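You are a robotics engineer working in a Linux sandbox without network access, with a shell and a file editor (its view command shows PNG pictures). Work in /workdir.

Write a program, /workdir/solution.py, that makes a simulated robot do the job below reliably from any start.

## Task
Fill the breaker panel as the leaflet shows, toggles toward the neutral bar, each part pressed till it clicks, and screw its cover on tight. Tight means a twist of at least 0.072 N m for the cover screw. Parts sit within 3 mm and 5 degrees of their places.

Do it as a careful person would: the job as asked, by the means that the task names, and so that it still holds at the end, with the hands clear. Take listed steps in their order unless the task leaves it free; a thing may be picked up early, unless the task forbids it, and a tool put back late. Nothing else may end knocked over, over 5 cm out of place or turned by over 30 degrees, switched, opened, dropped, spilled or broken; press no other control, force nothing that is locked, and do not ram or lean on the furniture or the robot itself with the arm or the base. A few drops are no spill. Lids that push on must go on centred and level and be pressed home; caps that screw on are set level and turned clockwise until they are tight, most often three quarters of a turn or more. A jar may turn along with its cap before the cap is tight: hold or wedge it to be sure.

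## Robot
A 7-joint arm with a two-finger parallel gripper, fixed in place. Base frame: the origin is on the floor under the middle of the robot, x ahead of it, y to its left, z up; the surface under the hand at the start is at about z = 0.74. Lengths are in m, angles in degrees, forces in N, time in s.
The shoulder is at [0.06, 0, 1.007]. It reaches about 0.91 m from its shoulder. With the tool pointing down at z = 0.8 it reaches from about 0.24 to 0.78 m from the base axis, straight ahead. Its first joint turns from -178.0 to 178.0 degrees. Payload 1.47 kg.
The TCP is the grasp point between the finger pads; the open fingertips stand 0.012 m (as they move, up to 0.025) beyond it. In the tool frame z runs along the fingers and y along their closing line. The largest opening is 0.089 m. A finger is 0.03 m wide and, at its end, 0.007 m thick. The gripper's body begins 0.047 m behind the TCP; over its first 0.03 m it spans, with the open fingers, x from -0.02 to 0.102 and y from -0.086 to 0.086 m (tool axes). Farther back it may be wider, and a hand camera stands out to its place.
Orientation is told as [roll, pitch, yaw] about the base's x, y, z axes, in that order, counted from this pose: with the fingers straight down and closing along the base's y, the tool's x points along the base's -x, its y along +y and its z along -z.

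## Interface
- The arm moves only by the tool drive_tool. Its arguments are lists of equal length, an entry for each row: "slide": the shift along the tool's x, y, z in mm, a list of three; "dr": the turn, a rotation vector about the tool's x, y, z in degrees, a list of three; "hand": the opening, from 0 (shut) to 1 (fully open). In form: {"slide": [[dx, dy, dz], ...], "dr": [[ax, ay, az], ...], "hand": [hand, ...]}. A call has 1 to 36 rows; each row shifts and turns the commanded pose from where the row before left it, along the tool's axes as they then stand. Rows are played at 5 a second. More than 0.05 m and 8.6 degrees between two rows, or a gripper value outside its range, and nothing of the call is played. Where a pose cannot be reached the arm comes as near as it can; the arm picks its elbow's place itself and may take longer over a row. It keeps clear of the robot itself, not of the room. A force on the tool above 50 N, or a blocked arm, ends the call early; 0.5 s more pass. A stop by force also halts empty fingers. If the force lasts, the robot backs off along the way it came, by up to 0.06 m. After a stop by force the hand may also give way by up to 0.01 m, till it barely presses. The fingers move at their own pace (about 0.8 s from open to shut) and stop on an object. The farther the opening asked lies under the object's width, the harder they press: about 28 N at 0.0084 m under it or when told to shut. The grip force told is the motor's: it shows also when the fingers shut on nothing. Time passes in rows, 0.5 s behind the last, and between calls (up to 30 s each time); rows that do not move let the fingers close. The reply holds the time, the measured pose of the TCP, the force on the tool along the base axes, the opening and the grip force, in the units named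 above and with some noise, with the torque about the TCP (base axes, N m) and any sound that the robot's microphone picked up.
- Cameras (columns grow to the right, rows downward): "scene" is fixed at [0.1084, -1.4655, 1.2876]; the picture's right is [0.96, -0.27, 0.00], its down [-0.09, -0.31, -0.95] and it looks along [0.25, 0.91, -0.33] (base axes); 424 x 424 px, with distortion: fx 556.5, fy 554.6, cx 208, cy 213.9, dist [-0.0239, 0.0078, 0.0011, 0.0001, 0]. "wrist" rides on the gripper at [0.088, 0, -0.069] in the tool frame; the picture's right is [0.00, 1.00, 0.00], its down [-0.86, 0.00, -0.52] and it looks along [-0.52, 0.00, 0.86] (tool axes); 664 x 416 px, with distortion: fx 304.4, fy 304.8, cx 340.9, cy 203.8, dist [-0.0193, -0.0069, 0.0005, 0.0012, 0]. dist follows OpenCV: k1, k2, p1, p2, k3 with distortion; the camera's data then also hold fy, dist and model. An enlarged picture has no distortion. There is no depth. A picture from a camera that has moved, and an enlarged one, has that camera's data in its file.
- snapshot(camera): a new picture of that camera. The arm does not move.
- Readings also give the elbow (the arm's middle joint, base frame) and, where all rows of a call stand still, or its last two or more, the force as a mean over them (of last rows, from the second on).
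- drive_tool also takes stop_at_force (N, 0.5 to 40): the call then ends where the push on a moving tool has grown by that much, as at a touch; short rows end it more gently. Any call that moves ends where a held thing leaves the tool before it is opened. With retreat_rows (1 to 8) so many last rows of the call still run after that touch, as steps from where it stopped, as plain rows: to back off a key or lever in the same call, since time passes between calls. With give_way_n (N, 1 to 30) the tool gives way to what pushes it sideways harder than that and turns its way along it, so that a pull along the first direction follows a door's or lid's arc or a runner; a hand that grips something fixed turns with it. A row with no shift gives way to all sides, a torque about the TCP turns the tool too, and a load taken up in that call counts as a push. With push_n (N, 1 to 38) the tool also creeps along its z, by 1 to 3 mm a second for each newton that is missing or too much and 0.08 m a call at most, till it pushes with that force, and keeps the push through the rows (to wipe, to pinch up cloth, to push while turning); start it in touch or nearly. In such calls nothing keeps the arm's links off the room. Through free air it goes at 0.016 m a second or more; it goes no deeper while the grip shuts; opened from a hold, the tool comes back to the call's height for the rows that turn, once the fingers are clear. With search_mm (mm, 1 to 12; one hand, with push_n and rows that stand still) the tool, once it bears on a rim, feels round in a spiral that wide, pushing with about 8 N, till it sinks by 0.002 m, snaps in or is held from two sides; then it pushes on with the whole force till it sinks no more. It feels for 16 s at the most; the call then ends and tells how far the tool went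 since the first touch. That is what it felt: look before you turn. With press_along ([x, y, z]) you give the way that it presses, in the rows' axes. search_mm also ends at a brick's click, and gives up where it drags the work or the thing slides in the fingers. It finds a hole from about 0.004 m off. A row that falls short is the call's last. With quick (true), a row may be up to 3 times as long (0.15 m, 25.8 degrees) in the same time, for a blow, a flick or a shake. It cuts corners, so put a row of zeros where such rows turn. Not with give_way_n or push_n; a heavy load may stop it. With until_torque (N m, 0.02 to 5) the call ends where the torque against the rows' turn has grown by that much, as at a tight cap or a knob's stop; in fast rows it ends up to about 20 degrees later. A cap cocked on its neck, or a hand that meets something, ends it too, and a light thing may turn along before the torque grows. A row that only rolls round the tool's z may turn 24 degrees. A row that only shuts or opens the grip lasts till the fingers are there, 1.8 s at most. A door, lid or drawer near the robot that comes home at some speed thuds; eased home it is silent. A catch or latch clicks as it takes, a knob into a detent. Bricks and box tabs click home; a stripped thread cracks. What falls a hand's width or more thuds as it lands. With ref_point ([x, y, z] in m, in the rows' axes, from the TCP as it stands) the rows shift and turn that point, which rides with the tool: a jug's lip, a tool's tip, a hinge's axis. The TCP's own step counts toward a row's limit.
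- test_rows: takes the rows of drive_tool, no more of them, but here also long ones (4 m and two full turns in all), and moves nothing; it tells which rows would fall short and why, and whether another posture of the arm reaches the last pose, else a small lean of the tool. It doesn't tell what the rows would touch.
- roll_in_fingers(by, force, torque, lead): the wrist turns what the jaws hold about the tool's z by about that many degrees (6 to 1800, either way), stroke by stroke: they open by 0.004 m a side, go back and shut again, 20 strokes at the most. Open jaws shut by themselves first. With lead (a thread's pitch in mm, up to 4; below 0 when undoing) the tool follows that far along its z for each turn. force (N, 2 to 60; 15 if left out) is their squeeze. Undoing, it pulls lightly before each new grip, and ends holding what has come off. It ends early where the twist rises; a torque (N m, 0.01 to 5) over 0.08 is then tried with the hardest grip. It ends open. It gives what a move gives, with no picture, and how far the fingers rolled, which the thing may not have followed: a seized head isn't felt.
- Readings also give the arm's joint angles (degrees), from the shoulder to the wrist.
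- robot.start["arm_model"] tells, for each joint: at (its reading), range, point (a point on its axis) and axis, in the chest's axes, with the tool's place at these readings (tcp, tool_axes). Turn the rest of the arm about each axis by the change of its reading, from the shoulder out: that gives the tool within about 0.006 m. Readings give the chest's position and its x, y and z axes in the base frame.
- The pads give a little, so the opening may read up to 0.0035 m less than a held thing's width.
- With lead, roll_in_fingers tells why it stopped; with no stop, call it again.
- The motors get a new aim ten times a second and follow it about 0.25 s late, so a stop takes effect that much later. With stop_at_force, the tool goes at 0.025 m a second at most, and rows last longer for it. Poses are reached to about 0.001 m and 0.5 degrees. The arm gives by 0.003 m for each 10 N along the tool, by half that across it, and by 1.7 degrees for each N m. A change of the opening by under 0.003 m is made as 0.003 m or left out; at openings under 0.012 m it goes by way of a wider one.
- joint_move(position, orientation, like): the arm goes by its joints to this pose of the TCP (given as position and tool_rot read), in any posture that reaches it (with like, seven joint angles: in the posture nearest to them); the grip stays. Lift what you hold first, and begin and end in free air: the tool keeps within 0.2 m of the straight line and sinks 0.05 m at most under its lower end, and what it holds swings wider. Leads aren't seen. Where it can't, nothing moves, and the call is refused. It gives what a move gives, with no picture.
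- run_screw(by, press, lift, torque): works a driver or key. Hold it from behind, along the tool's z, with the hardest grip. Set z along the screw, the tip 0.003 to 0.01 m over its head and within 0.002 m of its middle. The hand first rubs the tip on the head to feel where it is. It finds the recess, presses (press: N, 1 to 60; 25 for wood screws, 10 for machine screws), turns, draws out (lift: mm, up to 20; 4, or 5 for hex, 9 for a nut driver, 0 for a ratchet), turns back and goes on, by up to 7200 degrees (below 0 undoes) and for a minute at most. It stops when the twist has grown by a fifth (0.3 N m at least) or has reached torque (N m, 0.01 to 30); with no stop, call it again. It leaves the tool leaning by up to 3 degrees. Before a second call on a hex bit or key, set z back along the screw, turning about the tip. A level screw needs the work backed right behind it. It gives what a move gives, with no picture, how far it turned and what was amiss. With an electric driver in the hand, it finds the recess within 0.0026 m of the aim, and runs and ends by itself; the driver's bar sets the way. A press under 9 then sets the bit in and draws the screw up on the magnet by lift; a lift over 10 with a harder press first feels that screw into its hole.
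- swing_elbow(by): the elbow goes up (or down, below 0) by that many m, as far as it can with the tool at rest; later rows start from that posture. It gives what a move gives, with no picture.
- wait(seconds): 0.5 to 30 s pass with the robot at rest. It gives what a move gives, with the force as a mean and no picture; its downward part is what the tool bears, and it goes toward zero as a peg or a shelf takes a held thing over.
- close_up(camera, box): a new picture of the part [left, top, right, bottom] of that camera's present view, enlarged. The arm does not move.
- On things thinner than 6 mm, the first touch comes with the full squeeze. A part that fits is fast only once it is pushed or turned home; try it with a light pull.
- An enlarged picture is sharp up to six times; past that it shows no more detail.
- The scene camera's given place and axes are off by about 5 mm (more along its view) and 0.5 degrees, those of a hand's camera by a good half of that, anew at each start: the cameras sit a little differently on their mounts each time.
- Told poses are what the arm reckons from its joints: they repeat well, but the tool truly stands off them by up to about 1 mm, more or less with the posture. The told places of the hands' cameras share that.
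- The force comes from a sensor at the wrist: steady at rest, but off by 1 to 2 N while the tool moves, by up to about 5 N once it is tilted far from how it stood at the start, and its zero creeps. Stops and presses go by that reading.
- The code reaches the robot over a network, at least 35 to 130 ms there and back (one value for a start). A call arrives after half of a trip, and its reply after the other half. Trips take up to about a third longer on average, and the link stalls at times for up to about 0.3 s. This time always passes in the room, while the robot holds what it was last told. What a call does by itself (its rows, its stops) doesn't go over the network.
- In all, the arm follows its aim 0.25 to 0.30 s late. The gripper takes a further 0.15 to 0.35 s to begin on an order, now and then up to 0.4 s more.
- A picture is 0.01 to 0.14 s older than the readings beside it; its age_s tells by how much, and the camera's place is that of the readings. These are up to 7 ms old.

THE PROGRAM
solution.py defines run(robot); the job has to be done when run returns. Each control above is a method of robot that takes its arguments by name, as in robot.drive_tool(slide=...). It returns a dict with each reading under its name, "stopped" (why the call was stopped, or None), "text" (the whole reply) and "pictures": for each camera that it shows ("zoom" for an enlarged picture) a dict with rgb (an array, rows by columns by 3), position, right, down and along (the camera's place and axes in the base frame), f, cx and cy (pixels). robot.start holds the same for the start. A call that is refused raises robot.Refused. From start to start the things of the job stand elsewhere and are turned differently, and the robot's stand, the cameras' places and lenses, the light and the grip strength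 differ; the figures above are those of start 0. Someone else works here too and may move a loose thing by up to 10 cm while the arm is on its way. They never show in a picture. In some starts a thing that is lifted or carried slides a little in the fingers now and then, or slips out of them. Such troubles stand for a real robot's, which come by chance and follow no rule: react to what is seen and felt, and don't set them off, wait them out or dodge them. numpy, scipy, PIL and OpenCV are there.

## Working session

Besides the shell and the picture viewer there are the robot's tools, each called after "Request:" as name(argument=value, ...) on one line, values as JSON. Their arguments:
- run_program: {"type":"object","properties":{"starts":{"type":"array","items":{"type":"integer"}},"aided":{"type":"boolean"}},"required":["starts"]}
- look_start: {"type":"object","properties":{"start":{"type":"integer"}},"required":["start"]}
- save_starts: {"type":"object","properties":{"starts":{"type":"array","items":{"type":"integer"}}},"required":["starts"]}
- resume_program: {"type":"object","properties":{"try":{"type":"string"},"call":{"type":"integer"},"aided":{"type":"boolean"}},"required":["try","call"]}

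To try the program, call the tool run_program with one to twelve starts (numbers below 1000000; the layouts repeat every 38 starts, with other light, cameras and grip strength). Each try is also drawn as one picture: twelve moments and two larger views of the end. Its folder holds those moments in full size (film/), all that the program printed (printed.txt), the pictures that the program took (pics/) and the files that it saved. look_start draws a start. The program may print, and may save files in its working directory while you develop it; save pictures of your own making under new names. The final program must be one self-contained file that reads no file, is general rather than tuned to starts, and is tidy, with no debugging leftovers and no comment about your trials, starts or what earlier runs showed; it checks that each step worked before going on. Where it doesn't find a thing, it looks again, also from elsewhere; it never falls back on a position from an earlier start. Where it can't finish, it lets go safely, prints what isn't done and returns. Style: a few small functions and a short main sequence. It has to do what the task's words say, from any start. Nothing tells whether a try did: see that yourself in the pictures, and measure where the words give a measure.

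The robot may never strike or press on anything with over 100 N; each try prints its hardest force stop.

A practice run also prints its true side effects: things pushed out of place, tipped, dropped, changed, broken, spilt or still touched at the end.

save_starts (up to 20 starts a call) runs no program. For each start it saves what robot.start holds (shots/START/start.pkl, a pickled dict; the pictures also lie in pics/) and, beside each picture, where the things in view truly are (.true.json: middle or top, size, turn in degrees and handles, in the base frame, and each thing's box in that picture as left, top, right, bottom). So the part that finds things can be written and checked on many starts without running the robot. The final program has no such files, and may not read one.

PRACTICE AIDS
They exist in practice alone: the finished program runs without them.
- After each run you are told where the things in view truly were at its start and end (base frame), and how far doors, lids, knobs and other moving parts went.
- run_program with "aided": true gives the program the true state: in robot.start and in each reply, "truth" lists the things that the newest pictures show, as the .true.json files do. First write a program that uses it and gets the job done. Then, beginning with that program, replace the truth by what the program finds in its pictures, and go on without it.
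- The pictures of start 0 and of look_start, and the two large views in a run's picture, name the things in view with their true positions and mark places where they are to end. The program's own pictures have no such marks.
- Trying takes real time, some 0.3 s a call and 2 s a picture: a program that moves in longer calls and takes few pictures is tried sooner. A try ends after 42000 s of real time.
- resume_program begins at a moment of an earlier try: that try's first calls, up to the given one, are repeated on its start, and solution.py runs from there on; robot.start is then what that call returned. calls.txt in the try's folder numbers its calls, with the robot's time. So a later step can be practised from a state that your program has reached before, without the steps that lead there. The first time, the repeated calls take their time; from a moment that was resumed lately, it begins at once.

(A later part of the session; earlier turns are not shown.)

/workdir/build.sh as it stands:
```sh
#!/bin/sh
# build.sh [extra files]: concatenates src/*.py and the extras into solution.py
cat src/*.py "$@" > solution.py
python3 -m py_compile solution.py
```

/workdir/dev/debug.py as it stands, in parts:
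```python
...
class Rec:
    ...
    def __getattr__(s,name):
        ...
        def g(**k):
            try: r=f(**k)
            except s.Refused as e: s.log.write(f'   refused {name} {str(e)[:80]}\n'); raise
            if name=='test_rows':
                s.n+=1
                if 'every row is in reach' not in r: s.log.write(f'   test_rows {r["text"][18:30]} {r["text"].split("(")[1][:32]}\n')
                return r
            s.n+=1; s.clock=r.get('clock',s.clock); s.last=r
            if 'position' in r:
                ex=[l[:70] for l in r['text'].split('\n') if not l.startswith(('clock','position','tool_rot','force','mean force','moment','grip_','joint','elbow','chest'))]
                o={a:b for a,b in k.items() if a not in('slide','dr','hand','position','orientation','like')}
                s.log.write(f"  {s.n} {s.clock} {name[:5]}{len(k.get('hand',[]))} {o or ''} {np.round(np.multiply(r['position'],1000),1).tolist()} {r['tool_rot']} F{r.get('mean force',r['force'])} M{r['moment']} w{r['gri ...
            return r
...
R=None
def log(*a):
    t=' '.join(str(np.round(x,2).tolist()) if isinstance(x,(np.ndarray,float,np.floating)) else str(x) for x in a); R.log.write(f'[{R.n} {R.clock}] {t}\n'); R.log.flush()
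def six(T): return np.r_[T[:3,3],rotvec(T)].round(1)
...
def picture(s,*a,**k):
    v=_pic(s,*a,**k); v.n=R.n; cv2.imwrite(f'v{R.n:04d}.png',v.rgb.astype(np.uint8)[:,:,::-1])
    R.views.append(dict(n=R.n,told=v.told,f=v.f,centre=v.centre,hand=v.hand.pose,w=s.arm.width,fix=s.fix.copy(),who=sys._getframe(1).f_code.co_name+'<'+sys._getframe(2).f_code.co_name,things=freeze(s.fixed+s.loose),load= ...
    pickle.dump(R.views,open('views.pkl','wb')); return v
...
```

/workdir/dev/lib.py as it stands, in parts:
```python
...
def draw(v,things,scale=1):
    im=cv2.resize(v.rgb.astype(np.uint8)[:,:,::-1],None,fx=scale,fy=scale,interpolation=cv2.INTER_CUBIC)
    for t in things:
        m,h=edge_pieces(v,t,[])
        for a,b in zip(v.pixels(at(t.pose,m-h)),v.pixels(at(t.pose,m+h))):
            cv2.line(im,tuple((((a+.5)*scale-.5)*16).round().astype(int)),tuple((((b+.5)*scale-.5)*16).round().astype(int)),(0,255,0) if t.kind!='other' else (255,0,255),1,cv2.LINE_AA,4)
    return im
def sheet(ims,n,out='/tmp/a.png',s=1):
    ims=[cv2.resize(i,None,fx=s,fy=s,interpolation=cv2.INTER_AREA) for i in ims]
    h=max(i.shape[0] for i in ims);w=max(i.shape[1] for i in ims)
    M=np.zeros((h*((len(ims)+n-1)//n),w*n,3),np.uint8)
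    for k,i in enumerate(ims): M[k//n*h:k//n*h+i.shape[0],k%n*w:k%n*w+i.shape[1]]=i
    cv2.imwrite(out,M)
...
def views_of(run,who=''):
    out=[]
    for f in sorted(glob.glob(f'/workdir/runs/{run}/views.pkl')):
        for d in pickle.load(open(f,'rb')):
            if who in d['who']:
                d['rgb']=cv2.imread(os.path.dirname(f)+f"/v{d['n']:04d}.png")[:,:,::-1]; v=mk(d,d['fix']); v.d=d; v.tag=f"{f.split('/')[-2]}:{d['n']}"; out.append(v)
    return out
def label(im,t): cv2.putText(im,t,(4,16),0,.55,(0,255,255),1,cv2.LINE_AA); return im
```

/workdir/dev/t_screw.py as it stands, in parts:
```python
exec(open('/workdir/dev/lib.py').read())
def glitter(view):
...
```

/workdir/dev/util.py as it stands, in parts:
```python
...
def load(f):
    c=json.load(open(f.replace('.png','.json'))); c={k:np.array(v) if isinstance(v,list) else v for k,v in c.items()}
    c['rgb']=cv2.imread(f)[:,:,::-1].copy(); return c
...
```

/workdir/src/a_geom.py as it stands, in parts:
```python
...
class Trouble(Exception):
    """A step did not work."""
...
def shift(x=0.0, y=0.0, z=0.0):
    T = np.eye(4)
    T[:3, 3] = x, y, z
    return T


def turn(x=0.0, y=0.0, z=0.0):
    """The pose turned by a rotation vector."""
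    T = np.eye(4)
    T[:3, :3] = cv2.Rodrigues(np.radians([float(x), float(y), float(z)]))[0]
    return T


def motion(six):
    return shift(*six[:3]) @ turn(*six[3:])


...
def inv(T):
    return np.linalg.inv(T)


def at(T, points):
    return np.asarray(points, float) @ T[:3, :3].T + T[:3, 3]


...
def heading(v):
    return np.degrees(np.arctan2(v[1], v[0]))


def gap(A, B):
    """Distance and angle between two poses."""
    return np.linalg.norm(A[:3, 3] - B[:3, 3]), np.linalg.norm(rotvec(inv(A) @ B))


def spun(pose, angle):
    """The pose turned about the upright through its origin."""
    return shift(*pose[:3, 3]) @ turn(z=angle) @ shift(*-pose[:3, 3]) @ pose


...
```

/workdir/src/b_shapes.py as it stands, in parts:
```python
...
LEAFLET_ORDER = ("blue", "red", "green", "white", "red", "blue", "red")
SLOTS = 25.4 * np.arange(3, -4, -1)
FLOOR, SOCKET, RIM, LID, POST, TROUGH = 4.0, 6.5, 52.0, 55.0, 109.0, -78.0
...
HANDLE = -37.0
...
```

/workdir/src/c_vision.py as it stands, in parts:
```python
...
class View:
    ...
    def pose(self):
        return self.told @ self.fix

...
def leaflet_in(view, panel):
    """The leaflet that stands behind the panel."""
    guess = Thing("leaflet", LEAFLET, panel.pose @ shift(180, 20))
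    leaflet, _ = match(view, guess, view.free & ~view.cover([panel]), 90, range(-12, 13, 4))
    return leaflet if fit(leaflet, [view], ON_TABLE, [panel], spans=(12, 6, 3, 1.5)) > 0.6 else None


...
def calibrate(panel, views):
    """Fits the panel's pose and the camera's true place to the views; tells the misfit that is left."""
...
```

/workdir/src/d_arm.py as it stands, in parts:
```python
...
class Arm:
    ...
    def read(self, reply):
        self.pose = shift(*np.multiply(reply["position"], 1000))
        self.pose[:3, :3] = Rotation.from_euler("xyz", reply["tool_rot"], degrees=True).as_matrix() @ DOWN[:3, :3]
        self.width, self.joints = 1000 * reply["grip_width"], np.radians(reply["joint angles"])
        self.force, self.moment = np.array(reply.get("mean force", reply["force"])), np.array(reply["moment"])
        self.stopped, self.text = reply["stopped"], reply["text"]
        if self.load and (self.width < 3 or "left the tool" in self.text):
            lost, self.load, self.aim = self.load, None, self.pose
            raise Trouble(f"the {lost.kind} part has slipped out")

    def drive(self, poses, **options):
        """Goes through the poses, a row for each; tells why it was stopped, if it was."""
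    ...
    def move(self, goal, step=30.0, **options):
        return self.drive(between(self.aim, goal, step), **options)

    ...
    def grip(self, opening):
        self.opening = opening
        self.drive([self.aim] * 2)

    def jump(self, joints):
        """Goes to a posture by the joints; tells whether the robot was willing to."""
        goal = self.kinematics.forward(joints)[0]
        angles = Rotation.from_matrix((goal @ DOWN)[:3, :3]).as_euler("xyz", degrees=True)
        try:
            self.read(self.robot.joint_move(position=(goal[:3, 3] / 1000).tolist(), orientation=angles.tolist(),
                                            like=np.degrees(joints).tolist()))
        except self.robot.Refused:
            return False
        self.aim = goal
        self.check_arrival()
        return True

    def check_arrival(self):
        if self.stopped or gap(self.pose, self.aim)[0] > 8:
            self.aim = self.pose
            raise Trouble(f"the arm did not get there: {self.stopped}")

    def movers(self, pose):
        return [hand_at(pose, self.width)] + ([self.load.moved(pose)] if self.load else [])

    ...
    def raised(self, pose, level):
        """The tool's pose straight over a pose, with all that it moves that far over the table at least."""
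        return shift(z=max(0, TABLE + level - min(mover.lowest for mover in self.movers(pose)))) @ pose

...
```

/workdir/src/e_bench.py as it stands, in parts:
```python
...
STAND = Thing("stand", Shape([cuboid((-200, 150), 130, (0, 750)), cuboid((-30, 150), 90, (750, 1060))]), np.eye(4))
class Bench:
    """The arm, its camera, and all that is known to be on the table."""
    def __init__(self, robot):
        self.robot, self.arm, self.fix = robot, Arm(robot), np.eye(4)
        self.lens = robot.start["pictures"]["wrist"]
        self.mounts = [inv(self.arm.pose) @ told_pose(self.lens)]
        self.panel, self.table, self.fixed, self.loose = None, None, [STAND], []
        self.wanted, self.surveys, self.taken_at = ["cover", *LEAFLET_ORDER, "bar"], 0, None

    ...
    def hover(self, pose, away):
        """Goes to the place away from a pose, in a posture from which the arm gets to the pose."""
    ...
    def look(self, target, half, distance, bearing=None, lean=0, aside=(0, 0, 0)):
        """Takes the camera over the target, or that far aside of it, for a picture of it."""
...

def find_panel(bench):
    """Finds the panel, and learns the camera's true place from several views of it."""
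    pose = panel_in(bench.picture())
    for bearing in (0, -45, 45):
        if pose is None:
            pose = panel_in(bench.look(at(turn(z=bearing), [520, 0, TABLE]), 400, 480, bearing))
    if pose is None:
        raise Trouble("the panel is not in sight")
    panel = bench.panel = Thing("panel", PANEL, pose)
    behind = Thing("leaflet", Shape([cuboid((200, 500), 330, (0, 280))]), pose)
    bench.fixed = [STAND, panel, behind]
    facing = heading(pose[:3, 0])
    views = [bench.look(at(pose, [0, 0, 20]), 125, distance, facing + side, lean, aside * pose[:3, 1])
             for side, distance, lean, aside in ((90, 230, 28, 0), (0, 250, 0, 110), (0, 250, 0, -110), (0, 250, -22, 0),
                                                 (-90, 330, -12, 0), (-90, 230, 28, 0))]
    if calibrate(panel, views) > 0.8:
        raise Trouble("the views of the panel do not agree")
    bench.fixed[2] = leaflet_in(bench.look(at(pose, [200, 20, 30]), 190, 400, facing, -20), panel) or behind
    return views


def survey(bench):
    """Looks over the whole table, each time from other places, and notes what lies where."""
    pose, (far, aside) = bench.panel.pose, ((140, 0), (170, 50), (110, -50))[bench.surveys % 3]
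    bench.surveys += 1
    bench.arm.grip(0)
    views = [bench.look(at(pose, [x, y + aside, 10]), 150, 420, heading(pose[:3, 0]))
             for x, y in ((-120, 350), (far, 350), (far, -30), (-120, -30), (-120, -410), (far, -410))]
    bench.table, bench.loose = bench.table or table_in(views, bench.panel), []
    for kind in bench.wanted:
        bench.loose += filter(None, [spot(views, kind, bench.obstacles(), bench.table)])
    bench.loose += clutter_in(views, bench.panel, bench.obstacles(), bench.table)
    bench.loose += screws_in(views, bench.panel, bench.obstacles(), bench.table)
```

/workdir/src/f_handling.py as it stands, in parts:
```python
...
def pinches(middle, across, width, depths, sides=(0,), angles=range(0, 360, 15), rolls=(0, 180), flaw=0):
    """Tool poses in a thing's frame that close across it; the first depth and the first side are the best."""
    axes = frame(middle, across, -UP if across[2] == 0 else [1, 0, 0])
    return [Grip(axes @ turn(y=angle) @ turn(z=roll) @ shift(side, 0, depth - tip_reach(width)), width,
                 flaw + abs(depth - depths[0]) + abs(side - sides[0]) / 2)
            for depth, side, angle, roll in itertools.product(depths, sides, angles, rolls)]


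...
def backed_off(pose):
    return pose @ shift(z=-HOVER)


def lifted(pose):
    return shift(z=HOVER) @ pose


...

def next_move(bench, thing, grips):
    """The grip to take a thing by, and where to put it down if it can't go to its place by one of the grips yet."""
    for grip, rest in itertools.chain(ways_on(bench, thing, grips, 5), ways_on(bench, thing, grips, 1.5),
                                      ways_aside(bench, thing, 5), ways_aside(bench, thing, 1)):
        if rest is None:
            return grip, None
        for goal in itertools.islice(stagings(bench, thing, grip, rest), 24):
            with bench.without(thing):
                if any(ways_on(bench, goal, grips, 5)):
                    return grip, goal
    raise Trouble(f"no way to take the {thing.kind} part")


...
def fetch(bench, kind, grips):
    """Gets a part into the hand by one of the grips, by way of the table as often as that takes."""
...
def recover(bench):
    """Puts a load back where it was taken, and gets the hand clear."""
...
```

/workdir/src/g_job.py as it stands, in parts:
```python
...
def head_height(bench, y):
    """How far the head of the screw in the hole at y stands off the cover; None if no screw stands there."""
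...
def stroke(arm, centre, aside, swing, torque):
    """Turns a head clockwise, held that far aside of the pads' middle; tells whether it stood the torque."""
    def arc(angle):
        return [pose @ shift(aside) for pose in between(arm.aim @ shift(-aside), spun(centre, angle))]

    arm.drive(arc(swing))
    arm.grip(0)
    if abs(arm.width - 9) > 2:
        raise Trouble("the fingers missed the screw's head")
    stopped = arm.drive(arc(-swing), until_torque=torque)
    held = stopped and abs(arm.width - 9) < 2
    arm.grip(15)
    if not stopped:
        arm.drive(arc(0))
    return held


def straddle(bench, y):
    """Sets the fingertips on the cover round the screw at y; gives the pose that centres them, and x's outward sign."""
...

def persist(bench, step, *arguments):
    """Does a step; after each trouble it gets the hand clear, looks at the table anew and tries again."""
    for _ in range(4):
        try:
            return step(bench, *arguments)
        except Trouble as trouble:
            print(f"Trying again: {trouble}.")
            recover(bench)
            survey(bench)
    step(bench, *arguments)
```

```bash
cd /workdir && python3 - <<'E'
p='src/d_arm.py'; s=open(p).read()
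s=s.replace('''        self.aim = goal
        self.check_arrival()
        return True

    def check_arrival(self):
        if self.stopped or gap(self.pose, self.aim)[0] > 8:
            self.aim = self.pose
            raise Trouble(f"the arm did not get there: {self.stopped}")
''','''        self.aim = goal
        return self.arrived()

    def arrived(self):
        there = not self.stopped and np.hypot(*gap(self.pose, self.aim)) < 6
        if not there:
            self.aim = self.pose
        if self.stopped:
            raise Trouble(f"the arm was stopped: {self.stopped}")
        return there
''')
s=s.replace('''                self.check_arrival()
                return True
''','''                return self.arrived()
''')
open(p,'w').write(s)
E
cat > dev/m5.py <<'E'
_stroke=stroke
def stroke(arm,centre,aside,swing,torque):
    r=_stroke(arm,centre,aside,swing,torque); log('stroke',aside,torque,bool(r)); return r
def probe(b,centre,aside,t,step):
    arm=b.arm; arc=lambda a,n:[spun(centre,x)@shift(aside) for x in np.linspace(heading(arm.aim[:3,0]@centre[:3,:3]*[1,-1,1]),a,n+1)[1:]]
    arm.drive(arc(15,5)); arm.grip(0); g=R.last['grip_force']; m0=arm.moment[2]
    s=arm.drive(arc(-15,int(30/step)),until_torque=t); a=heading(arm.pose[:3,0]@centre[:3,:3]*[1,-1,1]); m1=arm.moment[2]; arm.grip(15)
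    log('probe',step,t,'stop' if s else '-',round(a),'g',g,m0,m1,arm.moment[2]); return s
def run(robot):
    global R; R=robot=Rec(robot)
    b=Bench(robot); find_panel(b); survey(b); arm=b.arm
    try:
        persist(b,fit_cover); y=-POST
        persist(b,set_screw,y)
        centre,out=straddle(b,y)
        for step in (7.5,2):
            for t in (.02,.03,.04,.05):
                for k in range(2): probe(b,centre,3*out,t,step)
        arm.move(centre@shift(11*out))
        n=0
        for k in range(30):
            n=n+1 if stroke(arm,centre,11*out,49,.07) else 0
            if n==2: break
        arm.move(centre@shift(11*out)); arm.move(centre@shift(3*out))
        for t in (.07,.08,.09,.1,.11,.12,.13):
            for step in (7.5,2,7.5,2): probe(b,centre,3*out,t,step)
        arm.move(centre)
        for t in (.08,.1,.12,.15):
            r=robot.roll_in_fingers(by=20,force=60,torque=t,lead=0.8); arm.read(r); arm.aim=arm.pose; log('ROLL',t,r['text'].split('\n')[-3:]); arm.opening=15; arm.move(centre)
        arm.move(backed_off(arm.aim),10); log('HEAD',head_height(b,y))
    except Trouble as e: print(e); log('END',e)
E
./build.sh dev/debug.py dev/m5.py
```

```text
(no output)
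```

Request:
run_program(starts=[18,56,94,47,85,55])

```text
start 18: the program ran to its end; ended at 923 s after 559 calls; force stops 0; side effects: none; picture: runs/032_start18/film.png
truly, at the start (base frame, m): panel cover middle [0.392, 0.247, 0.75], turned -101.0 degrees; fifteen amp breaker middle [0.607, -0.169, 0.752], turned -50.0 degrees; twenty amp breaker middle [0.294, -0.029, 0.752], turned 86.0 degrees; thirty amp breaker middle [0.298, -0.168, 0.752], turned 61.0 degrees; blank filler middle [0.288, -0.562, 0.752], turned 28.0 degrees; twenty amp breaker middle [0.611, -0.551, 0.752], turned -25.0 degrees; fifteen amp breaker middle [0.296, -0.439, 0.752], turned -5.0 degrees; twenty amp breaker middle [0.333, -0.299, 0.752], turned 101.0 degrees; neutral bar middle [0.594, 0.1, 0.746], turned 36.0 degrees; cover screw middle [0.339, -0.372, 0.743], turned -176.0 degrees; cover screw middle [0.395, -0.245, 0.743], turned 157.0 degrees; cross screwdriver middle [0.539, -0.351, 0.755], turned -67.0 degrees; breaker panel leaflet middle [0.781, -0.09, 0.873], turned -91.0 degrees
truly, at the end (base frame, m): panel cover middle [0.565, -0.113, 0.803], turned -150.0 degrees; fifteen amp breaker middle [0.607, -0.169, 0.752], turned -50.0 degrees; twenty amp breaker middle [0.294, -0.029, 0.752], turned 86.0 degrees; thirty amp breaker middle [0.298, -0.168, 0.752], turned 61.0 degrees; blank filler middle [0.288, -0.562, 0.752], turned 28.0 degrees; twenty amp breaker middle [0.611, -0.551, 0.752], turned -25.0 degrees; fifteen amp breaker middle [0.296, -0.439, 0.752], turned -5.0 degrees; twenty amp breaker middle [0.333, -0.299, 0.752], turned 101.0 degrees; neutral bar middle [0.594, 0.1, 0.746], turned 36.0 degrees; cover screw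 middle [0.485, -0.189, 0.79], turned -103.0 degrees; cover screw middle [0.395, -0.245, 0.743], turned 157.0 degrees; cross screwdriver middle [0.539, -0.351, 0.755], turned -67.0 degrees; breaker panel leaflet middle [0.791, -0.091, 0.873], turned -91.0 degrees
Trying again: no clear way for the arm.
Trying again: no clear way for the arm.

start 56: the program ran to its end; ended at 741 s after 368 calls; force stops 0; side effects: none; picture: runs/032_start56/film.png
truly, at the start (base frame, m): panel cover middle [0.392, 0.247, 0.75], turned -101.0 degrees; fifteen amp breaker middle [0.607, -0.169, 0.752], turned -50.0 degrees; twenty amp breaker middle [0.294, -0.029, 0.752], turned 86.0 degrees; thirty amp breaker middle [0.298, -0.168, 0.752], turned 61.0 degrees; blank filler middle [0.288, -0.562, 0.752], turned 28.0 degrees; twenty amp breaker middle [0.611, -0.551, 0.752], turned -25.0 degrees; fifteen amp breaker middle [0.296, -0.439, 0.752], turned -5.0 degrees; twenty amp breaker middle [0.333, -0.299, 0.752], turned 101.0 degrees; neutral bar middle [0.594, 0.1, 0.746], turned 36.0 degrees; cover screw middle [0.339, -0.372, 0.743], turned -176.0 degrees; cover screw middle [0.395, -0.245, 0.743], turned 157.0 degrees; cross screwdriver middle [0.539, -0.351, 0.755], turned -67.0 degrees
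truly, at the end (base frame, m): panel cover middle [0.474, -0.079, 0.802], turned -97.0 degrees; fifteen amp breaker middle [0.607, -0.169, 0.752], turned -50.0 degrees; twenty amp breaker middle [0.294, -0.029, 0.752], turned 86.0 degrees; thirty amp breaker middle [0.298, -0.168, 0.752], turned 61.0 degrees; blank filler middle [0.288, -0.562, 0.752], turned 28.0 degrees; twenty amp breaker middle [0.611, -0.551, 0.752], turned -25.0 degrees; fifteen amp breaker middle [0.296, -0.439, 0.752], turned -5.0 degrees; twenty amp breaker middle [0.333, -0.299, 0.752], turned 101.0 degrees; cover screw middle [0.485, -0.189, 0.79], turned -118.0 degrees; cover screw middle [0.395, -0.245, 0.743], turned 157.0 degrees; cross screwdriver middle [0.539, -0.351, 0.755], turned -67.0 degrees; breaker panel leaflet middle [0.781, -0.09, 0.873], turned -91.0 degrees

start 94: the program ran to its end; ended at 760 s after 528 calls; force stops 0; side effects: panel screw1 is still touched; picture: runs/032_start94/film.png
truly, at the start (base frame, m): panel cover middle [0.392, 0.247, 0.75], turned -101.0 degrees; fifteen amp breaker middle [0.607, -0.169, 0.752], turned -50.0 degrees; twenty amp breaker middle [0.294, -0.029, 0.752], turned 86.0 degrees; thirty amp breaker middle [0.298, -0.168, 0.752], turned 61.0 degrees; blank filler middle [0.288, -0.562, 0.752], turned 28.0 degrees; twenty amp breaker middle [0.611, -0.551, 0.752], turned -25.0 degrees; fifteen amp breaker middle [0.296, -0.439, 0.752], turned -5.0 degrees; twenty amp breaker middle [0.333, -0.299, 0.752], turned 101.0 degrees; neutral bar middle [0.594, 0.1, 0.746], turned 36.0 degrees; cover screw middle [0.339, -0.372, 0.743], turned -176.0 degrees; cover screw middle [0.395, -0.245, 0.743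], turned 157.0 degrees; cross screwdriver middle [0.539, -0.351, 0.755], turned -67.0 degrees
truly, at the end (base frame, m): panel cover middle [0.499, -0.081, 0.802], turned -80.0 degrees; fifteen amp breaker middle [0.607, -0.169, 0.752], turned -50.0 degrees; twenty amp breaker middle [0.294, -0.029, 0.752], turned 86.0 degrees; thirty amp breaker middle [0.298, -0.168, 0.752], turned 61.0 degrees; blank filler middle [0.288, -0.562, 0.752], turned 28.0 degrees; twenty amp breaker middle [0.611, -0.551, 0.752], turned -25.0 degrees; fifteen amp breaker middle [0.296, -0.439, 0.752], turned -5.0 degrees; twenty amp breaker middle [0.4, -0.315, 0.752], turned 109.0 degrees; neutral bar middle [0.594, 0.1, 0.746], turned 36.0 degrees; cover screw middle [0.486, -0.186, 0.806], turned -73.0 degrees; cross screwdriver middle [0.539, -0.351, 0.755], turned -67.0 degrees; breaker panel leaflet middle [0.781, -0.09, 0.873], turned -91.0 degrees
Trying again: the screw does not go into its hole.
Trying again: the screw does not go into its hole.
Trying again: the screw does not go into its hole.
Trying again: the screw does not go into its hole.
the screw does not go into its hole

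start 47: the program ran to its end; ended at 696 s after 371 calls; force stops 1, the hardest at 50 N; side effects: none; picture: runs/032_start47/film.png
truly, at the start (base frame, m): panel cover middle [0.453, 0.23, 0.75], turned -179.0 degrees; fifteen amp breaker middle [0.624, -0.488, 0.752], turned 89.0 degrees; twenty amp breaker middle [0.347, 0.041, 0.752], turned 47.0 degrees; thirty amp breaker middle [0.401, -0.44, 0.752], turned 23.0 degrees; blank filler middle [0.493, -0.224, 0.77], turned -93.0 degrees; twenty amp breaker middle [0.334, -0.432, 0.752], turned 103.0 degrees; fifteen amp breaker middle [0.33, -0.081, 0.752], turned 108.0 degrees; twenty amp breaker middle [0.671, -0.021, 0.752], turned -144.0 degrees; neutral bar middle [0.656, 0.196, 0.746], turned -163.0 degrees; cover screw middle [0.659, -0.231, 0.744], turned -164.0 degrees; cover screw middle [0.352, -0.196, 0.743], turned -169.0 degrees
truly, at the end (base frame, m): panel cover middle [0.533, -0.028, 0.802], turned -101.0 degrees; fifteen amp breaker middle [0.624, -0.488, 0.752], turned 89.0 degrees; twenty amp breaker middle [0.347, 0.041, 0.752], turned 47.0 degrees; thirty amp breaker middle [0.401, -0.44, 0.752], turned 23.0 degrees; blank filler middle [0.493, -0.224, 0.77], turned -93.0 degrees; twenty amp breaker middle [0.334, -0.432, 0.752], turned 103.0 degrees; fifteen amp breaker middle [0.33, -0.081, 0.752], turned 108.0 degrees; twenty amp breaker middle [0.671, -0.021, 0.752], turned -144.0 degrees; neutral bar middle [0.656, 0.196, 0.746], turned -163.0 degrees; cover screw middle [0.659, -0.231, 0.744], turned -164.0 degrees; cover screw middle [0.535, -0.139, 0.79], turned -103.0 degrees; cross screwdriver middle [0.596, -0.289, 0.755], turned -86.0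 degrees; breaker panel leaflet middle [0.843, -0.093, 0.873], turned -94.0 degrees

start 85: the program ran to its end; ended at 707 s after 375 calls; force stops 1, the hardest at 50 N; side effects: none; picture: runs/032_start85/film.png
truly, at the start (base frame, m): panel cover middle [0.453, 0.23, 0.75], turned -179.0 degrees; fifteen amp breaker middle [0.624, -0.488, 0.752], turned 89.0 degrees; twenty amp breaker middle [0.347, 0.041, 0.752], turned 47.0 degrees; thirty amp breaker middle [0.401, -0.44, 0.752], turned 23.0 degrees; blank filler middle [0.493, -0.224, 0.77], turned -93.0 degrees; twenty amp breaker middle [0.334, -0.432, 0.752], turned 103.0 degrees; fifteen amp breaker middle [0.33, -0.081, 0.752], turned 108.0 degrees; twenty amp breaker middle [0.671, -0.021, 0.752], turned -144.0 degrees; neutral bar middle [0.656, 0.196, 0.746], turned -163.0 degrees; cover screw middle [0.659, -0.231, 0.744], turned -164.0 degrees; cover screw middle [0.352, -0.196, 0.743], turned -169.0 degrees
truly, at the end (base frame, m): panel cover middle [0.536, -0.026, 0.802], turned -102.0 degrees; fifteen amp breaker middle [0.624, -0.488, 0.752], turned 89.0 degrees; twenty amp breaker middle [0.347, 0.041, 0.752], turned 47.0 degrees; thirty amp breaker middle [0.401, -0.44, 0.752], turned 23.0 degrees; blank filler middle [0.493, -0.224, 0.77], turned -93.0 degrees; twenty amp breaker middle [0.334, -0.432, 0.752], turned 103.0 degrees; fifteen amp breaker middle [0.33, -0.081, 0.752], turned 108.0 degrees; twenty amp breaker middle [0.671, -0.021, 0.752], turned -144.0 degrees; cover screw middle [0.659, -0.231, 0.744], turned -164.0 degrees; cover screw middle [0.535, -0.139, 0.79], turned -89.0 degrees; cross screwdriver middle [0.596, -0.289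, 0.755], turned -86.0 degrees; breaker panel leaflet middle [0.843, -0.093, 0.873], turned -94.0 degrees

start 55: the program ran to its end; ended at 707 s after 383 calls; force stops 0; side effects: none; picture: runs/032_start55/film.png
truly, at the start (base frame, m): panel cover middle [0.533, 0.283, 0.75], turned -4.0 degrees; fifteen amp breaker middle [0.349, -0.321, 0.752], turned -91.0 degrees; twenty amp breaker middle [0.341, -0.11, 0.752], turned -64.0 degrees; thirty amp breaker middle [0.481, -0.547, 0.752], turned 99.0 degrees; blank filler middle [0.352, -0.556, 0.752], turned 159.0 degrees; twenty amp breaker middle [0.695, -0.434, 0.752], turned 102.0 degrees; fifteen amp breaker middle [0.335, -0.218, 0.752], turned -162.0 degrees; twenty amp breaker middle [0.487, -0.303, 0.752], turned 2.0 degrees; neutral bar middle [0.672, -0.059, 0.746], turned 133.0 degrees; cover screw middle [0.484, -0.4, 0.743], turned -108.0 degrees; cover screw middle [0.327, -0.399, 0.744], turned -157.0 degrees; breaker panel leaflet middle [0.84, -0.012, 0.873], turned -87.0 degrees
truly, at the end (base frame, m): panel cover middle [0.51, -0.08, 0.802], turned -90.0 degrees; fifteen amp breaker middle [0.349, -0.321, 0.752], turned -91.0 degrees; twenty amp breaker middle [0.341, -0.11, 0.752], turned -64.0 degrees; thirty amp breaker middle [0.481, -0.547, 0.752], turned 99.0 degrees; blank filler middle [0.352, -0.556, 0.752], turned 159.0 degrees; twenty amp breaker middle [0.695, -0.434, 0.752], turned 102.0 degrees; fifteen amp breaker middle [0.335, -0.218, 0.752], turned -162.0 degrees; twenty amp breaker middle [0.487, -0.303, 0.752], turned 2.0 degrees; neutral bar middle [0.672, -0.059, 0.746], turned 133.0 degrees; cover screw middle [0.484, -0.4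, 0.743], turned -108.0 degrees; cover screw middle [0.535, -0.189, 0.79], turned -117.0 degrees; cross screwdriver middle [0.588, -0.331, 0.755], turned -73.0 degrees; breaker panel leaflet middle [0.84, -0.012, 0.873], turned -87.0 degrees
```

```bash
cd /workdir; python3 - <<'E'
import glob,re,collections
for f in sorted(glob.glob('runs/032*/log.txt')):
    L=open(f).read().split('\n'); P=[l.split() for l in L if '] probe' in l]
    if not P: continue
    print(f[5:18],'grip',P[0][8],P[-1][8])
    for part in (P[:16],P[16:]):
        d=collections.defaultdict(str)
        for p in part: d[p[3]]+=('|' if len(d[p[3]])%3==0 else '')+('S' if p[5]=='stop' else '-')
        print('   ',dict(d))
    for l in L:
        if 'ROLL' in l or 'HEAD' in l: print('   ',l[l.index(']')+2:][:150])
E
grep -B2 "limit at 50" runs/032_start47/log.txt | cut -c1-220; grep -A8 "roll_" runs/032_start56/log.txt | grep roll_ | cut -c1-250
```

```text
032_start18/l grip 28.0 27.8
    {'7.5': '|-S|-S|--|--', '2': '|--|--|--|--'}
    {'7.5': '|SS|SS|S-|SS|S-|--|--', '2': '|SS|SS|-S|S-|--|--|--'}
    ROLL 0.08 ['chest axes: [[1.0, 0.0, 0.0], [0.0, 1.0, 0.0], [0.0, 0.0, 1.0]]', 'fingers rolled: 20.0', 'strokes: 1']
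    ROLL 0.1 ['chest axes: [[1.0, 0.0, 0.0], [0.0, 1.0, 0.0], [0.0, 0.0, 1.0]]', 'fingers rolled: 20.0', 'strokes: 1']
    ROLL 0.12 ['chest axes: [[1.0, 0.0, 0.0], [0.0, 1.0, 0.0], [0.0, 0.0, 1.0]]', 'fingers rolled: 20.0', 'strokes: 1']
    ROLL 0.15 ['chest axes: [[1.0, 0.0, 0.0], [0.0, 1.0, 0.0], [0.0, 0.0, 1.0]]', 'fingers rolled: 20.0', 'strokes: 1']
    HEAD 0.8
032_start47/l grip 27.6 28.0
    {'7.5': '|--|--|--|--', '2': '|--|--|--|--'}
    {'7.5': '|SS|SS|SS|-S|--|--|--', '2': '|SS|SS|SS|-S|--|--|--'}
    ROLL 0.08 ['stops so far: 1, the hardest at 50 N', 'fingers rolled: 20.0', 'strokes: 2']
    ROLL 0.1 ['stops so far: 1, the hardest at 50 N', 'fingers rolled: 20.0', 'strokes: 1']
    ROLL 0.12 ['stops so far: 1, the hardest at 50 N', 'fingers rolled: 20.0', 'strokes: 1']
    ROLL 0.15 ['stops so far: 1, the hardest at 50 N', 'fingers rolled: 20.0', 'strokes: 1']
    HEAD 1.06
032_start55/l grip 28.2 28.0
    {'7.5': '|S-|--|--|--', '2': '|--|--|--|--'}
    {'7.5': '|SS|SS|-S|-S|--|--|--', '2': '|SS|SS|SS|-S|--|--|--'}
    ROLL 0.08 ['chest axes: [[1.0, 0.0, 0.0], [0.0, 1.0, 0.0], [0.0, 0.0, 1.0]]', 'fingers rolled: 20.0', 'strokes: 1']
    ROLL 0.1 ['chest axes: [[1.0, 0.0, 0.0], [0.0, 1.0, 0.0], [0.0, 0.0, 1.0]]', 'fingers rolled: 20.0', 'strokes: 1']
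    ROLL 0.12 ['chest axes: [[1.0, 0.0, 0.0], [0.0, 1.0, 0.0], [0.0, 0.0, 1.0]]', 'fingers rolled: 20.0', 'strokes: 1']
    ROLL 0.15 ['chest axes: [[1.0, 0.0, 0.0], [0.0, 1.0, 0.0], [0.0, 0.0, 1.0]]', 'fingers rolled: 20.0', 'strokes: 1']
    HEAD 0.38
032_start56/l grip 28.2 28.1
    {'7.5': '|S-|--|--|--', '2': '|--|--|--|--'}
    {'7.5': '|SS|SS|SS|--|--|--|--', '2': '|SS|SS|SS|-S|-S|--|--'}
    ROLL 0.08 ['chest axes: [[1.0, 0.0, 0.0], [0.0, 1.0, 0.0], [0.0, 0.0, 1.0]]', 'fingers rolled: 20.0', 'strokes: 2']
    ROLL 0.1 ['fingers rolled: 1.0', 'strokes: 2', 'stopped: the twist at the wrist rose to the torque asked for']
    ROLL 0.12 ['chest axes: [[1.0, 0.0, 0.0], [0.0, 1.0, 0.0], [0.0, 0.0, 1.0]]', 'fingers rolled: 20.0', 'strokes: 1']
    ROLL 0.15 ['chest axes: [[1.0, 0.0, 0.0], [0.0, 1.0, 0.0], [0.0, 0.0, 1.0]]', 'fingers rolled: 20.0', 'strokes: 1']
    HEAD -0.39
032_start85/l grip 27.7 27.7
    {'7.5': '|--|--|--|--', '2': '|--|--|--|--'}
    {'7.5': '|S-|SS|S-|S-|--|--|--', '2': '|SS|S-|-S|S-|--|--|--'}
    ROLL 0.08 ['stops so far: 1, the hardest at 50 N', 'fingers rolled: 20.0', 'strokes: 2']
    ROLL 0.1 ['stops so far: 1, the hardest at 50 N', 'fingers rolled: 20.0', 'strokes: 1']
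    ROLL 0.12 ['stops so far: 1, the hardest at 50 N', 'fingers rolled: 20.0', 'strokes: 1']
    ROLL 0.15 ['stops so far: 1, the hardest at 50 N', 'fingers rolled: 20.0', 'strokes: 1']
    HEAD 0.44
  152 267.3 drive7  [543.0, -143.8, 820.4] [0.3, 0.2, 139.4] F[-0.3, -0.2, 0.1] M[0.02, -0.04, -0.01] w14.9 
  153 268.6 drive2  [542.4, -144.8, 820.0] [0.4, 0.2, 139.3] F[-1.13, -0.97, 0.42] M[-0.03, -0.02, 0.02] w8.8 
  154 272.2 drive13 {'until_torque': 0.07} [528.5, -144.1, 820.5] [-0.4, 0.0, 41.0] F[2.3, 0.2, 0.1] M[0.04, -0.02, -0.01] w8.8 ['stops so far: 1, the hardest at 50 N', 'stopped in row 13: the force on the tool passed it
  354 704.6 roll_0 {'by': 20, 'force': 60, 'torque': 0.08, 'lead': 0.8} [484.6, -188.1, 820.4] [0.0, 0.4, 67.7] F[0.45, -0.73, 0.81] M[0.12, 0.09, 0.01] w14.8 ['fingers rolled: 20.0', 'strokes: 2']
  356 719.4 roll_0 {'by': 20, 'force': 60, 'torque': 0.1, 'lead': 0.8} [484.9, -188.8, 820.6] [-0.1, -0.2, 82.0] F[0.3, -0.62, 0.45] M[0.09, 0.05, 0.0] w14.4 ['fingers rolled: 1.0', 'strokes: 2', 'stopped: the twist at the wrist rose to the torque as
  358 725.9 roll_0 {'by': 20, 'force': 60, 'torque': 0.12, 'lead': 0.8} [484.9, -188.5, 820.9] [-0.1, 0.2, 70.0] F[0.64, -0.23, 0.44] M[0.1, 0.07, 0.01] w14.8 ['fingers rolled: 20.0', 'strokes: 1']
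  360 733.0 roll_0 {'by': 20, 'force': 60, 'torque': 0.15, 'lead': 0.8} [484.9, -188.8, 820.4] [0.2, -0.1, 69.9] F[0.49, -0.74, 1.56] M[0.06, 0.01, -0.01] w14.8 ['fingers rolled: 20.0', 'strokes: 1']
```

```bash
cd /workdir && for s in 47 85; do grep -B400 -m1 "limit at 50" runs/032_start$s/log.txt | grep -c "] stroke"; grep -B1 -A2 -m1 "limit at 50" runs/032_start$s/log.txt | cut -c1-330; done; grep -B6 -m1 "TROUBLE" runs/032_start18/log.txt | cut -c1-170; python3 - <<'E'
import glob,re,numpy as np
exec(open('/workdir/dev/lib.py').read())
for f in sorted(glob.glob('runs/0[23]*/log.txt')):
    L=open(f).read().split('\n'); c=[l for l in L if '] calibrate' in l]
    if not c: continue
    P=motion(eval(c[0][c[0].rindex('['):])); last=None
    for i,l in enumerate(L):
        if 'next_move' in l: last=l.split()[3]+(' stage' if '->' in l else ' FINAL')
        if 'left the tool' in l and last and 'until' not in l and 'drive14' not in l:
            p=at(inv(P),eval(re.search(r'\[[-0-9., ]+\]',l[l.index('drive' if 'drive' in l else 'joint'):]).group(0))); print(f[5:16],last,p.round(),'BOX' if -130<p[0]<80 and abs(p[1])<135 else '')
E
grep -h "next_move" runs/02[5-9]*/log.txt runs/03*/log.txt | wc -l
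```

```text
0
  153 268.6 drive2  [542.4, -144.8, 820.0] [0.4, 0.2, 139.3] F[-1.13, -0.97, 0.42] M[-0.03, -0.02, 0.02] w8.8 
  154 272.2 drive13 {'until_torque': 0.07} [528.5, -144.1, 820.5] [-0.4, 0.0, 41.0] F[2.3, 0.2, 0.1] M[0.04, -0.02, -0.01] w8.8 ['stops so far: 1, the hardest at 50 N', 'stopped in row 13: the force on the tool passed its limit at 50 N (the']
  155 273.6 drive2  [528.0, -144.3, 821.3] [-0.3, 0.0, 41.0] F[0.59, -0.12, 0.16] M[0.06, 0.03, 0.0] w14.9 ['stops so far: 1, the hardest at 50 N']
[155 273.6] stroke 11.0 0.07 True
0
  132 223.1 drive15 {'until_torque': 0.03} [534.5, -141.0, 820.2] [-0.3, 0.2, 74.9] F[3.6, -0.3, -0.1] M[0.01, 0.05, -0.02] w8.6 
  133 224.4 drive2  [532.2, -140.8, 820.3] [-0.2, 0.2, 74.9] F[2.09, 0.12, 1.26] M[0.05, 0.02, 0.0] w14.8 ['stops so far: 1, the hardest at 50 N', 'stopped in row 2: the force on the tool passed its limit at 50 N (the ']
[133 224.4] probe 2 0.03 - -15 g 27.7 0.0 -0.02 0.0
  134 226.0 drive5  [536.3, -141.6, 820.5] [0.0, -0.3, 105.2] F[0.1, 0.1, -0.1] M[-0.02, 0.01, 0.0] w14.8 ['stops so far: 1, the hardest at 50 N']
   test_rows row 1, 17, 1 row 1: joint 5, 6 at its end 
   test_rows row 1, 18, 1 row 1: joint 5, 6 at its end 
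[111 148.9] glide False cpu 1.21
  113 155.9 drive14  [413.0, -289.5, 925.6] [0.3, -0.2, -116.1] F[0.1, 0.3, -0.1] M[-0.06, 0.03, 0.01] w8.9 
[113 155.9] glide True cpu 0.02
   refused joint_move it found no way there; nothing moved
[113 155.9] set_screw TROUBLE no clear way for the arm
021_start9/ blue stage [-208.  -43.  101.] 
023_start15 green FINAL [ -52. -111.  150.] BOX
023_start16 blue FINAL [-157.   -4.  165.] 
023_start17 blue FINAL [  0.  68. 147.] BOX
023_start9/ blue FINAL [-169. -269.  146.] 
023_start9/ green FINAL [-104. -207.  148.] 
026_start15 red FINAL [-129. -209.  134.] 
026_start16 blue stage [-202. -108.   70.] 
026_start16 green stage [ -14. -212.   70.] 
026_start16 blue FINAL [-173. -330.  171.] 
026_start17 bar stage [132.  26. 102.] 
026_start17 red FINAL [-110.  203.  171.] 
026_start17 red FINAL [-108.  203.  171.] 
026_start9/ bar stage [-38. 355.  92.] 
026_start9/ bar stage [-105.  425.  106.] 
026_start9/ green FINAL [-110. -286.  170.] 
029_start15 cover FINAL [-37.  -1. 134.] BOX
029_start17 blue FINAL [-107.  201.  132.] 
029_start17 red FINAL [-107.  183.  128.] 
029_start17 cover FINAL [-20.  84. 141.] BOX
029_start9/ cover FINAL [-82. 272. 100.] 
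030_start9/ red FINAL [  0. -84. 171.] BOX
030_start9/ red FINAL [  0. -84. 171.] BOX
031_start2/ cover FINAL [-109.  294.  109.] 
276
```

```bash
cd /workdir && sed -n 150,156p runs/032_start47/calls.txt | cut -c1-400; grep -l "limit at" runs/0*/printed.txt runs/0*/calls.txt 2>/dev/null | head -3; grep -h -o "passed its limit.*" runs/0*/printed.txt runs/0*/calls.txt | sort | uniq -c | head -5; grep -B3 -A1 -m1 "limit at 50" runs/030_start18/log.txt runs/029_start18/log.txt | cut -c1-250
```

```text
150 264.3 s drive_tool
151 265.3 s drive_tool
152 267.3 s drive_tool
153 268.6 s drive_tool
154 272.2 s drive_tool
155 273.6 s drive_tool
156 276.8 s drive_tool
runs/030_start18/log.txt-  271 489.9 drive14 {'stop_at_force': 2.5} [483.4, -201.1, 825.8] [0.6, 73.9, -89.5] F[-0.3, -0.1, 0.0] M[0.01, -0.01, -0.06] w8.9 ['stopped in row 4: the force on the tool changed by as much as was aske']
runs/030_start18/log.txt-  272 490.6 drive1  [483.5, -200.9, 826.9] [-0.6, 73.5, -90.7] F[-0.7, 0.0, 0.1] M[-0.05, -0.01, -0.1] w8.9 
runs/030_start18/log.txt-  273 491.6 drive2  [483.6, -202.5, 826.8] [-0.6, 73.5, -90.6] F[-0.4, 0.3, -0.1] M[-0.03, 0.0, -0.07] w8.9 
runs/030_start18/log.txt:  274 494.0 drive14 {'stop_at_force': 2.5} [484.8, -204.8, 819.1] [0.0, 73.1, -90.5] F[-1.4, -1.8, -2.8] M[-0.05, -0.01, -0.05] w8.9 ['stops so far: 1, the hardest at 50 N', 'stopped in row 9: the force on the tool passed its
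runs/030_start18/log.txt-  275 494.7 drive1  [484.5, -201.2, 828.3] [-0.2, 73.8, -90.1] F[-0.5, 0.0, -0.4] M[0.01, 0.0, -0.08] w8.9 ['stops so far: 1, the hardest at 50 N']
--
runs/029_start18/log.txt-[234 518.3] stroke 22 [1.43, 4.21, -0.58] [1.6, -0.8, 0.2] 8.9 8.9
runs/029_start18/log.txt-  235 521.6 drive14  [475.0, 37.0, 821.0] [0.0, -0.2, -40.9] F[-0.2, -0.1, -0.2] M[0.0, -0.03, -0.01] w14.4 
runs/029_start18/log.txt-  236 523.2 drive2  [475.3, 37.3, 820.9] [0.1, -0.2, -40.9] F[0.75, 1.0, -0.14] M[0.02, -0.07, 0.03] w8.9 
runs/029_start18/log.txt:  237 527.0 drive14  [491.8, 36.7, 822.8] [0.0, 0.0, -138.7] F[0.0, 0.1, -0.2] M[-0.03, 0.0, 0.0] w0.0 ['stops so far: 1, the hardest at 50 N', 'stopped in row 14: the force on the tool passed its limit at 50 N (the']
runs/029_start18/log.txt-  238 528.4 drive2  [491.9, 36.7, 822.7] [0.0, 0.1, -138.7] F[-0.42, 0.03, 0.21] M[-0.01, -0.05, 0.0] w14.9 ['stops so far: 1, the hardest at 50 N']
```

```bash
cd /workdir && python3 - <<'E'
exec(open('/workdir/dev/lib.py').read())
V=views_of('030_start9','look<'); print([(v.d['n'],v.d['who'][5:]) for v in V][:50])
L=open('runs/030_start9/log.txt').read(); import re
n=int(re.search(r'\n  (\d+) [^\n]*left the tool',L).group(1)); print(n)
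W=[v for v in V if v.d['n']>n][:6]; C=[v for v in V][:2]
sheet([label(draw(v,[]),v.tag) for v in [W[2],W[3]]+C],2,s=.8)
E
```

```text
[(3, 'find_panel'), (5, 'find_panel'), (7, 'find_panel'), (9, 'find_panel'), (11, 'find_panel'), (13, 'find_panel'), (15, 'find_panel'), (18, 'survey'), (20, 'survey'), (22, 'survey'), (24, 'survey'), (26, 'survey'), (28, 'survey'), (33, 'inspect'), (79, 'survey'), (81, 'survey'), (83, 'survey'), (85, 'survey'), (87, 'survey'), (89, 'survey'), (91, 'inspect'), (125, 'survey'), (127, 'survey'), (129, 'survey'), (133, 'survey'), (135, 'survey'), (137, 'survey'), (139, 'inspect'), (167, 'inspect'), (189, 'survey'), (191, 'survey'), (193, 'survey'), (195, 'survey'), (197, 'survey'), (199, 'survey'), (201, 'inspect'), (246, 'inspect'), (262, 'inspect'), (264, 'inspect'), (284, 'inspect'), (286, 'inspect'), (364, 'survey'), (366, 'survey'), (368, 'survey'), (370, 'survey'), (372, 'survey'), (374, 'survey'), (376, 'inspect'), (378, 'inspect'), (456, 'survey')]
186
```

View /tmp/a.png

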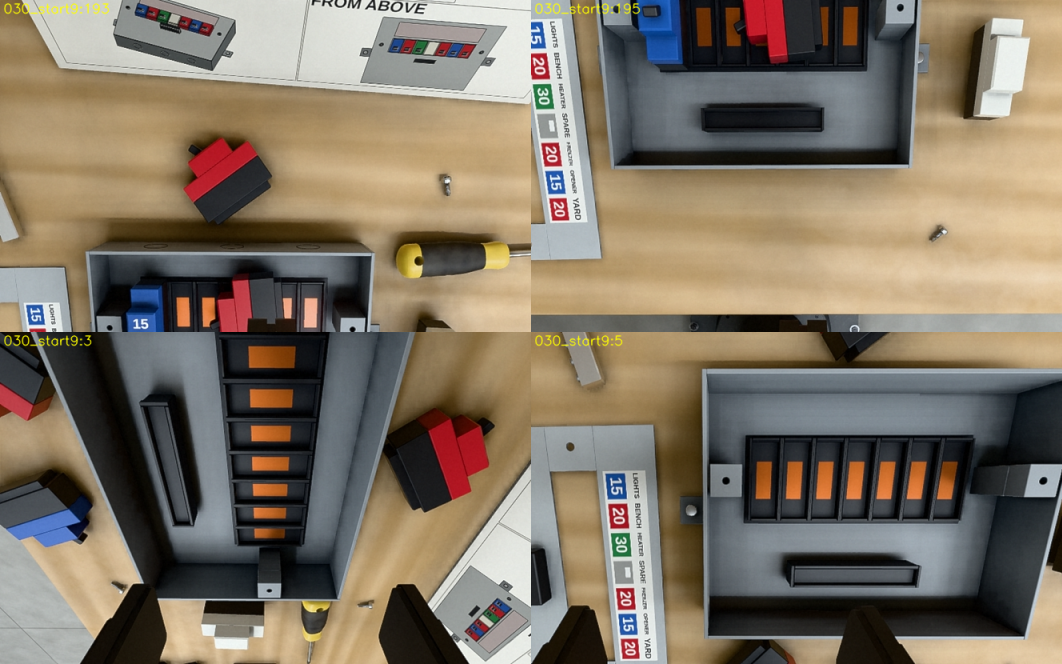

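```bash
cd /workdir && python3 - <<'E'
p='src/e_bench.py'; s=open(p).read()
a=s.index('def find_panel'); 
s=s[:a]+'''def panel_views(bench):
    """Pictures of the panel from all round, always from the same places."""
    pose = bench.panel.pose
    bench.arm.grip(89)
    return [bench.look(at(pose, [0, 0, 20]), 125, distance, heading(pose[:3, 0]) + side, lean, aside * pose[:3, 1])
            for side, distance, lean, aside in ((90, 230, 28, 0), (0, 250, 0, 110), (0, 250, 0, -110),
                                                (0, 250, -22, 0), (-90, 330, -12, 0), (-90, 230, 28, 0))]


'''+s[a:]
a=s.index('    facing = heading(pose[:3, 0])'); b=s.index('def survey')
s=s[:a]+'''    bench.before = panel_views(bench)
    if calibrate(panel, bench.before) > 0.8:
        raise Trouble("the views of the panel do not agree")
    view = bench.look(at(pose, [200, 20, 30]), 190, 400, heading(pose[:3, 0]), -20)
    bench.fixed[2] = leaflet_in(view, panel) or behind


'''+s[b:]
s=s.replace("self.panel, self.table, self.fixed, self.loose = None, None, [STAND], []","self.panel, self.before, self.table, self.fixed, self.loose = None, None, None, [STAND], []")
open(p,'w').write(s)
p='src/g_job.py'; s=open(p).read()
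s=s.replace('held = stopped and abs(arm.width - 9) < 2','held = "torque grew" in (stopped or "") and abs(arm.width - 9) < 2')
a=s.index('def persist')
s=s[:a]+'''def begin(bench):
    find_panel(bench)
    survey(bench)


def persist(bench, step, *arguments):
    """Does a step; after each trouble it gets the hand clear, looks at the table anew and tries again."""
    for attempt in range(7):
        try:
            if attempt and bench.table:
                recover(bench)
                survey(bench)
            step(bench, *arguments)
            return True
        except (Trouble, bench.robot.Refused) as trouble:
            print(f"Trouble: {trouble}.")
    return False


def withdraw(bench):
    """Sets down what is held and takes the hand up."""
    for _ in range(2):
        with contextlib.suppress(Trouble, bench.robot.Refused):
            recover(bench)
            bench.arm.move(bench.arm.raised(bench.arm.aim, 150), 10, stop_at_force=10)
            return


STEPS = [("looking round", begin), ("the neutral bar", fit_bar),
         *[(f"part {n + 1} of the row", fit_breaker, LEAFLET_ORDER[n], y) for n, y in enumerate(SLOTS)],
         ("the cover", fit_cover),
         ("setting the left screw", set_screw, POST), ("setting the right screw", set_screw, -POST),
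         ("tightening the left screw", tighten, POST), ("tightening the right screw", tighten, -POST)]


def run(robot):
    bench, left = Bench(robot), list(STEPS)
    while left and persist(bench, *left[0][1:]):
        left.pop(0)
    withdraw(bench)
    print("Not done: " + "; ".join(step[0] for step in left) if left else "The panel is filled and closed.")
'''
open(p,'w').write(s)
p='dev/debug.py'; s=open(p).read()
s=s.replace("ex=[l[:70] for l","ex=[l[:170 if 'limit' in l else 60] for l").replace("if not l.startswith(('clock',","if not l.startswith(('stops so far','clock',")
s=s.replace("who=sys._getframe(1).f_code.co_name+'<'+sys._getframe(2).f_code.co_name","who='<'.join(f.name for f in traceback.extract_stack()[-2:-7:-1] if f.name not in('g','<listcomp>'))")
open(p,'w').write(s)
E
cat > dev/m6.py <<'E'
def drop(b,rng,kind,grips,place):
    arm=b.arm
    for _ in range(3):
        try: fetch(b,kind,grips); break
        except Trouble as e: recover(b); survey(b)
    big=kind=='cover'
    goal=b.panel.pose@shift(*(rng.uniform([-110,-30],[10,130]) if big else rng.uniform([-105,-105],[30,105])),0)@turn(z=rng.normal(0,20))
    goal=goal@shift(z=rng.choice([90,100] if big else [70,100]))
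    pose=goal@inv(arm.load.pose)
    arm.move(arm.raised(arm.aim,140),15); b.hover(pose,lifted); arm.move(pose,8,stop_at_force=4)
    arm.load=None; arm.grip(arm.width+10); arm.move(lifted(arm.aim)); b.wanted.remove(kind)
    log('DROP',kind,six(inv(b.panel.pose)@goal)); panel_views(b)
def run(robot):
    global R; R=robot=Rec(robot)
    b=Bench(robot); begin(b); seed=int(abs(robot.start['position'][1]*1e4+b.panel.pose[0,3]*100)); rng=np.random.default_rng(seed)
    nose=pinches([0,0,53],[1,0,0],38,[7],[5],angles=[0],rolls=[180]); bar=pinches([0,0,0],[1,0,0],12,[0],angles=[0]); cover=pinches([HANDLE,0,12],[1,0,0],12,[3],angles=[0])
    try:
        if seed%2:
            for k,y in list(zip(LEAFLET_ORDER,SLOTS))[:2]: persist(b,fit_breaker,k,y)
            kinds=['white','red','cover']
        else: kinds=['bar','green','white','blue','cover']
        for k in kinds: drop(b,rng,k,bar if k=='bar' else cover if k=='cover' else nose,None)
    except Trouble as e: print(e); log('END',e)
E
./build.sh dev/debug.py dev/m6.py
```

```text
(no output)
```

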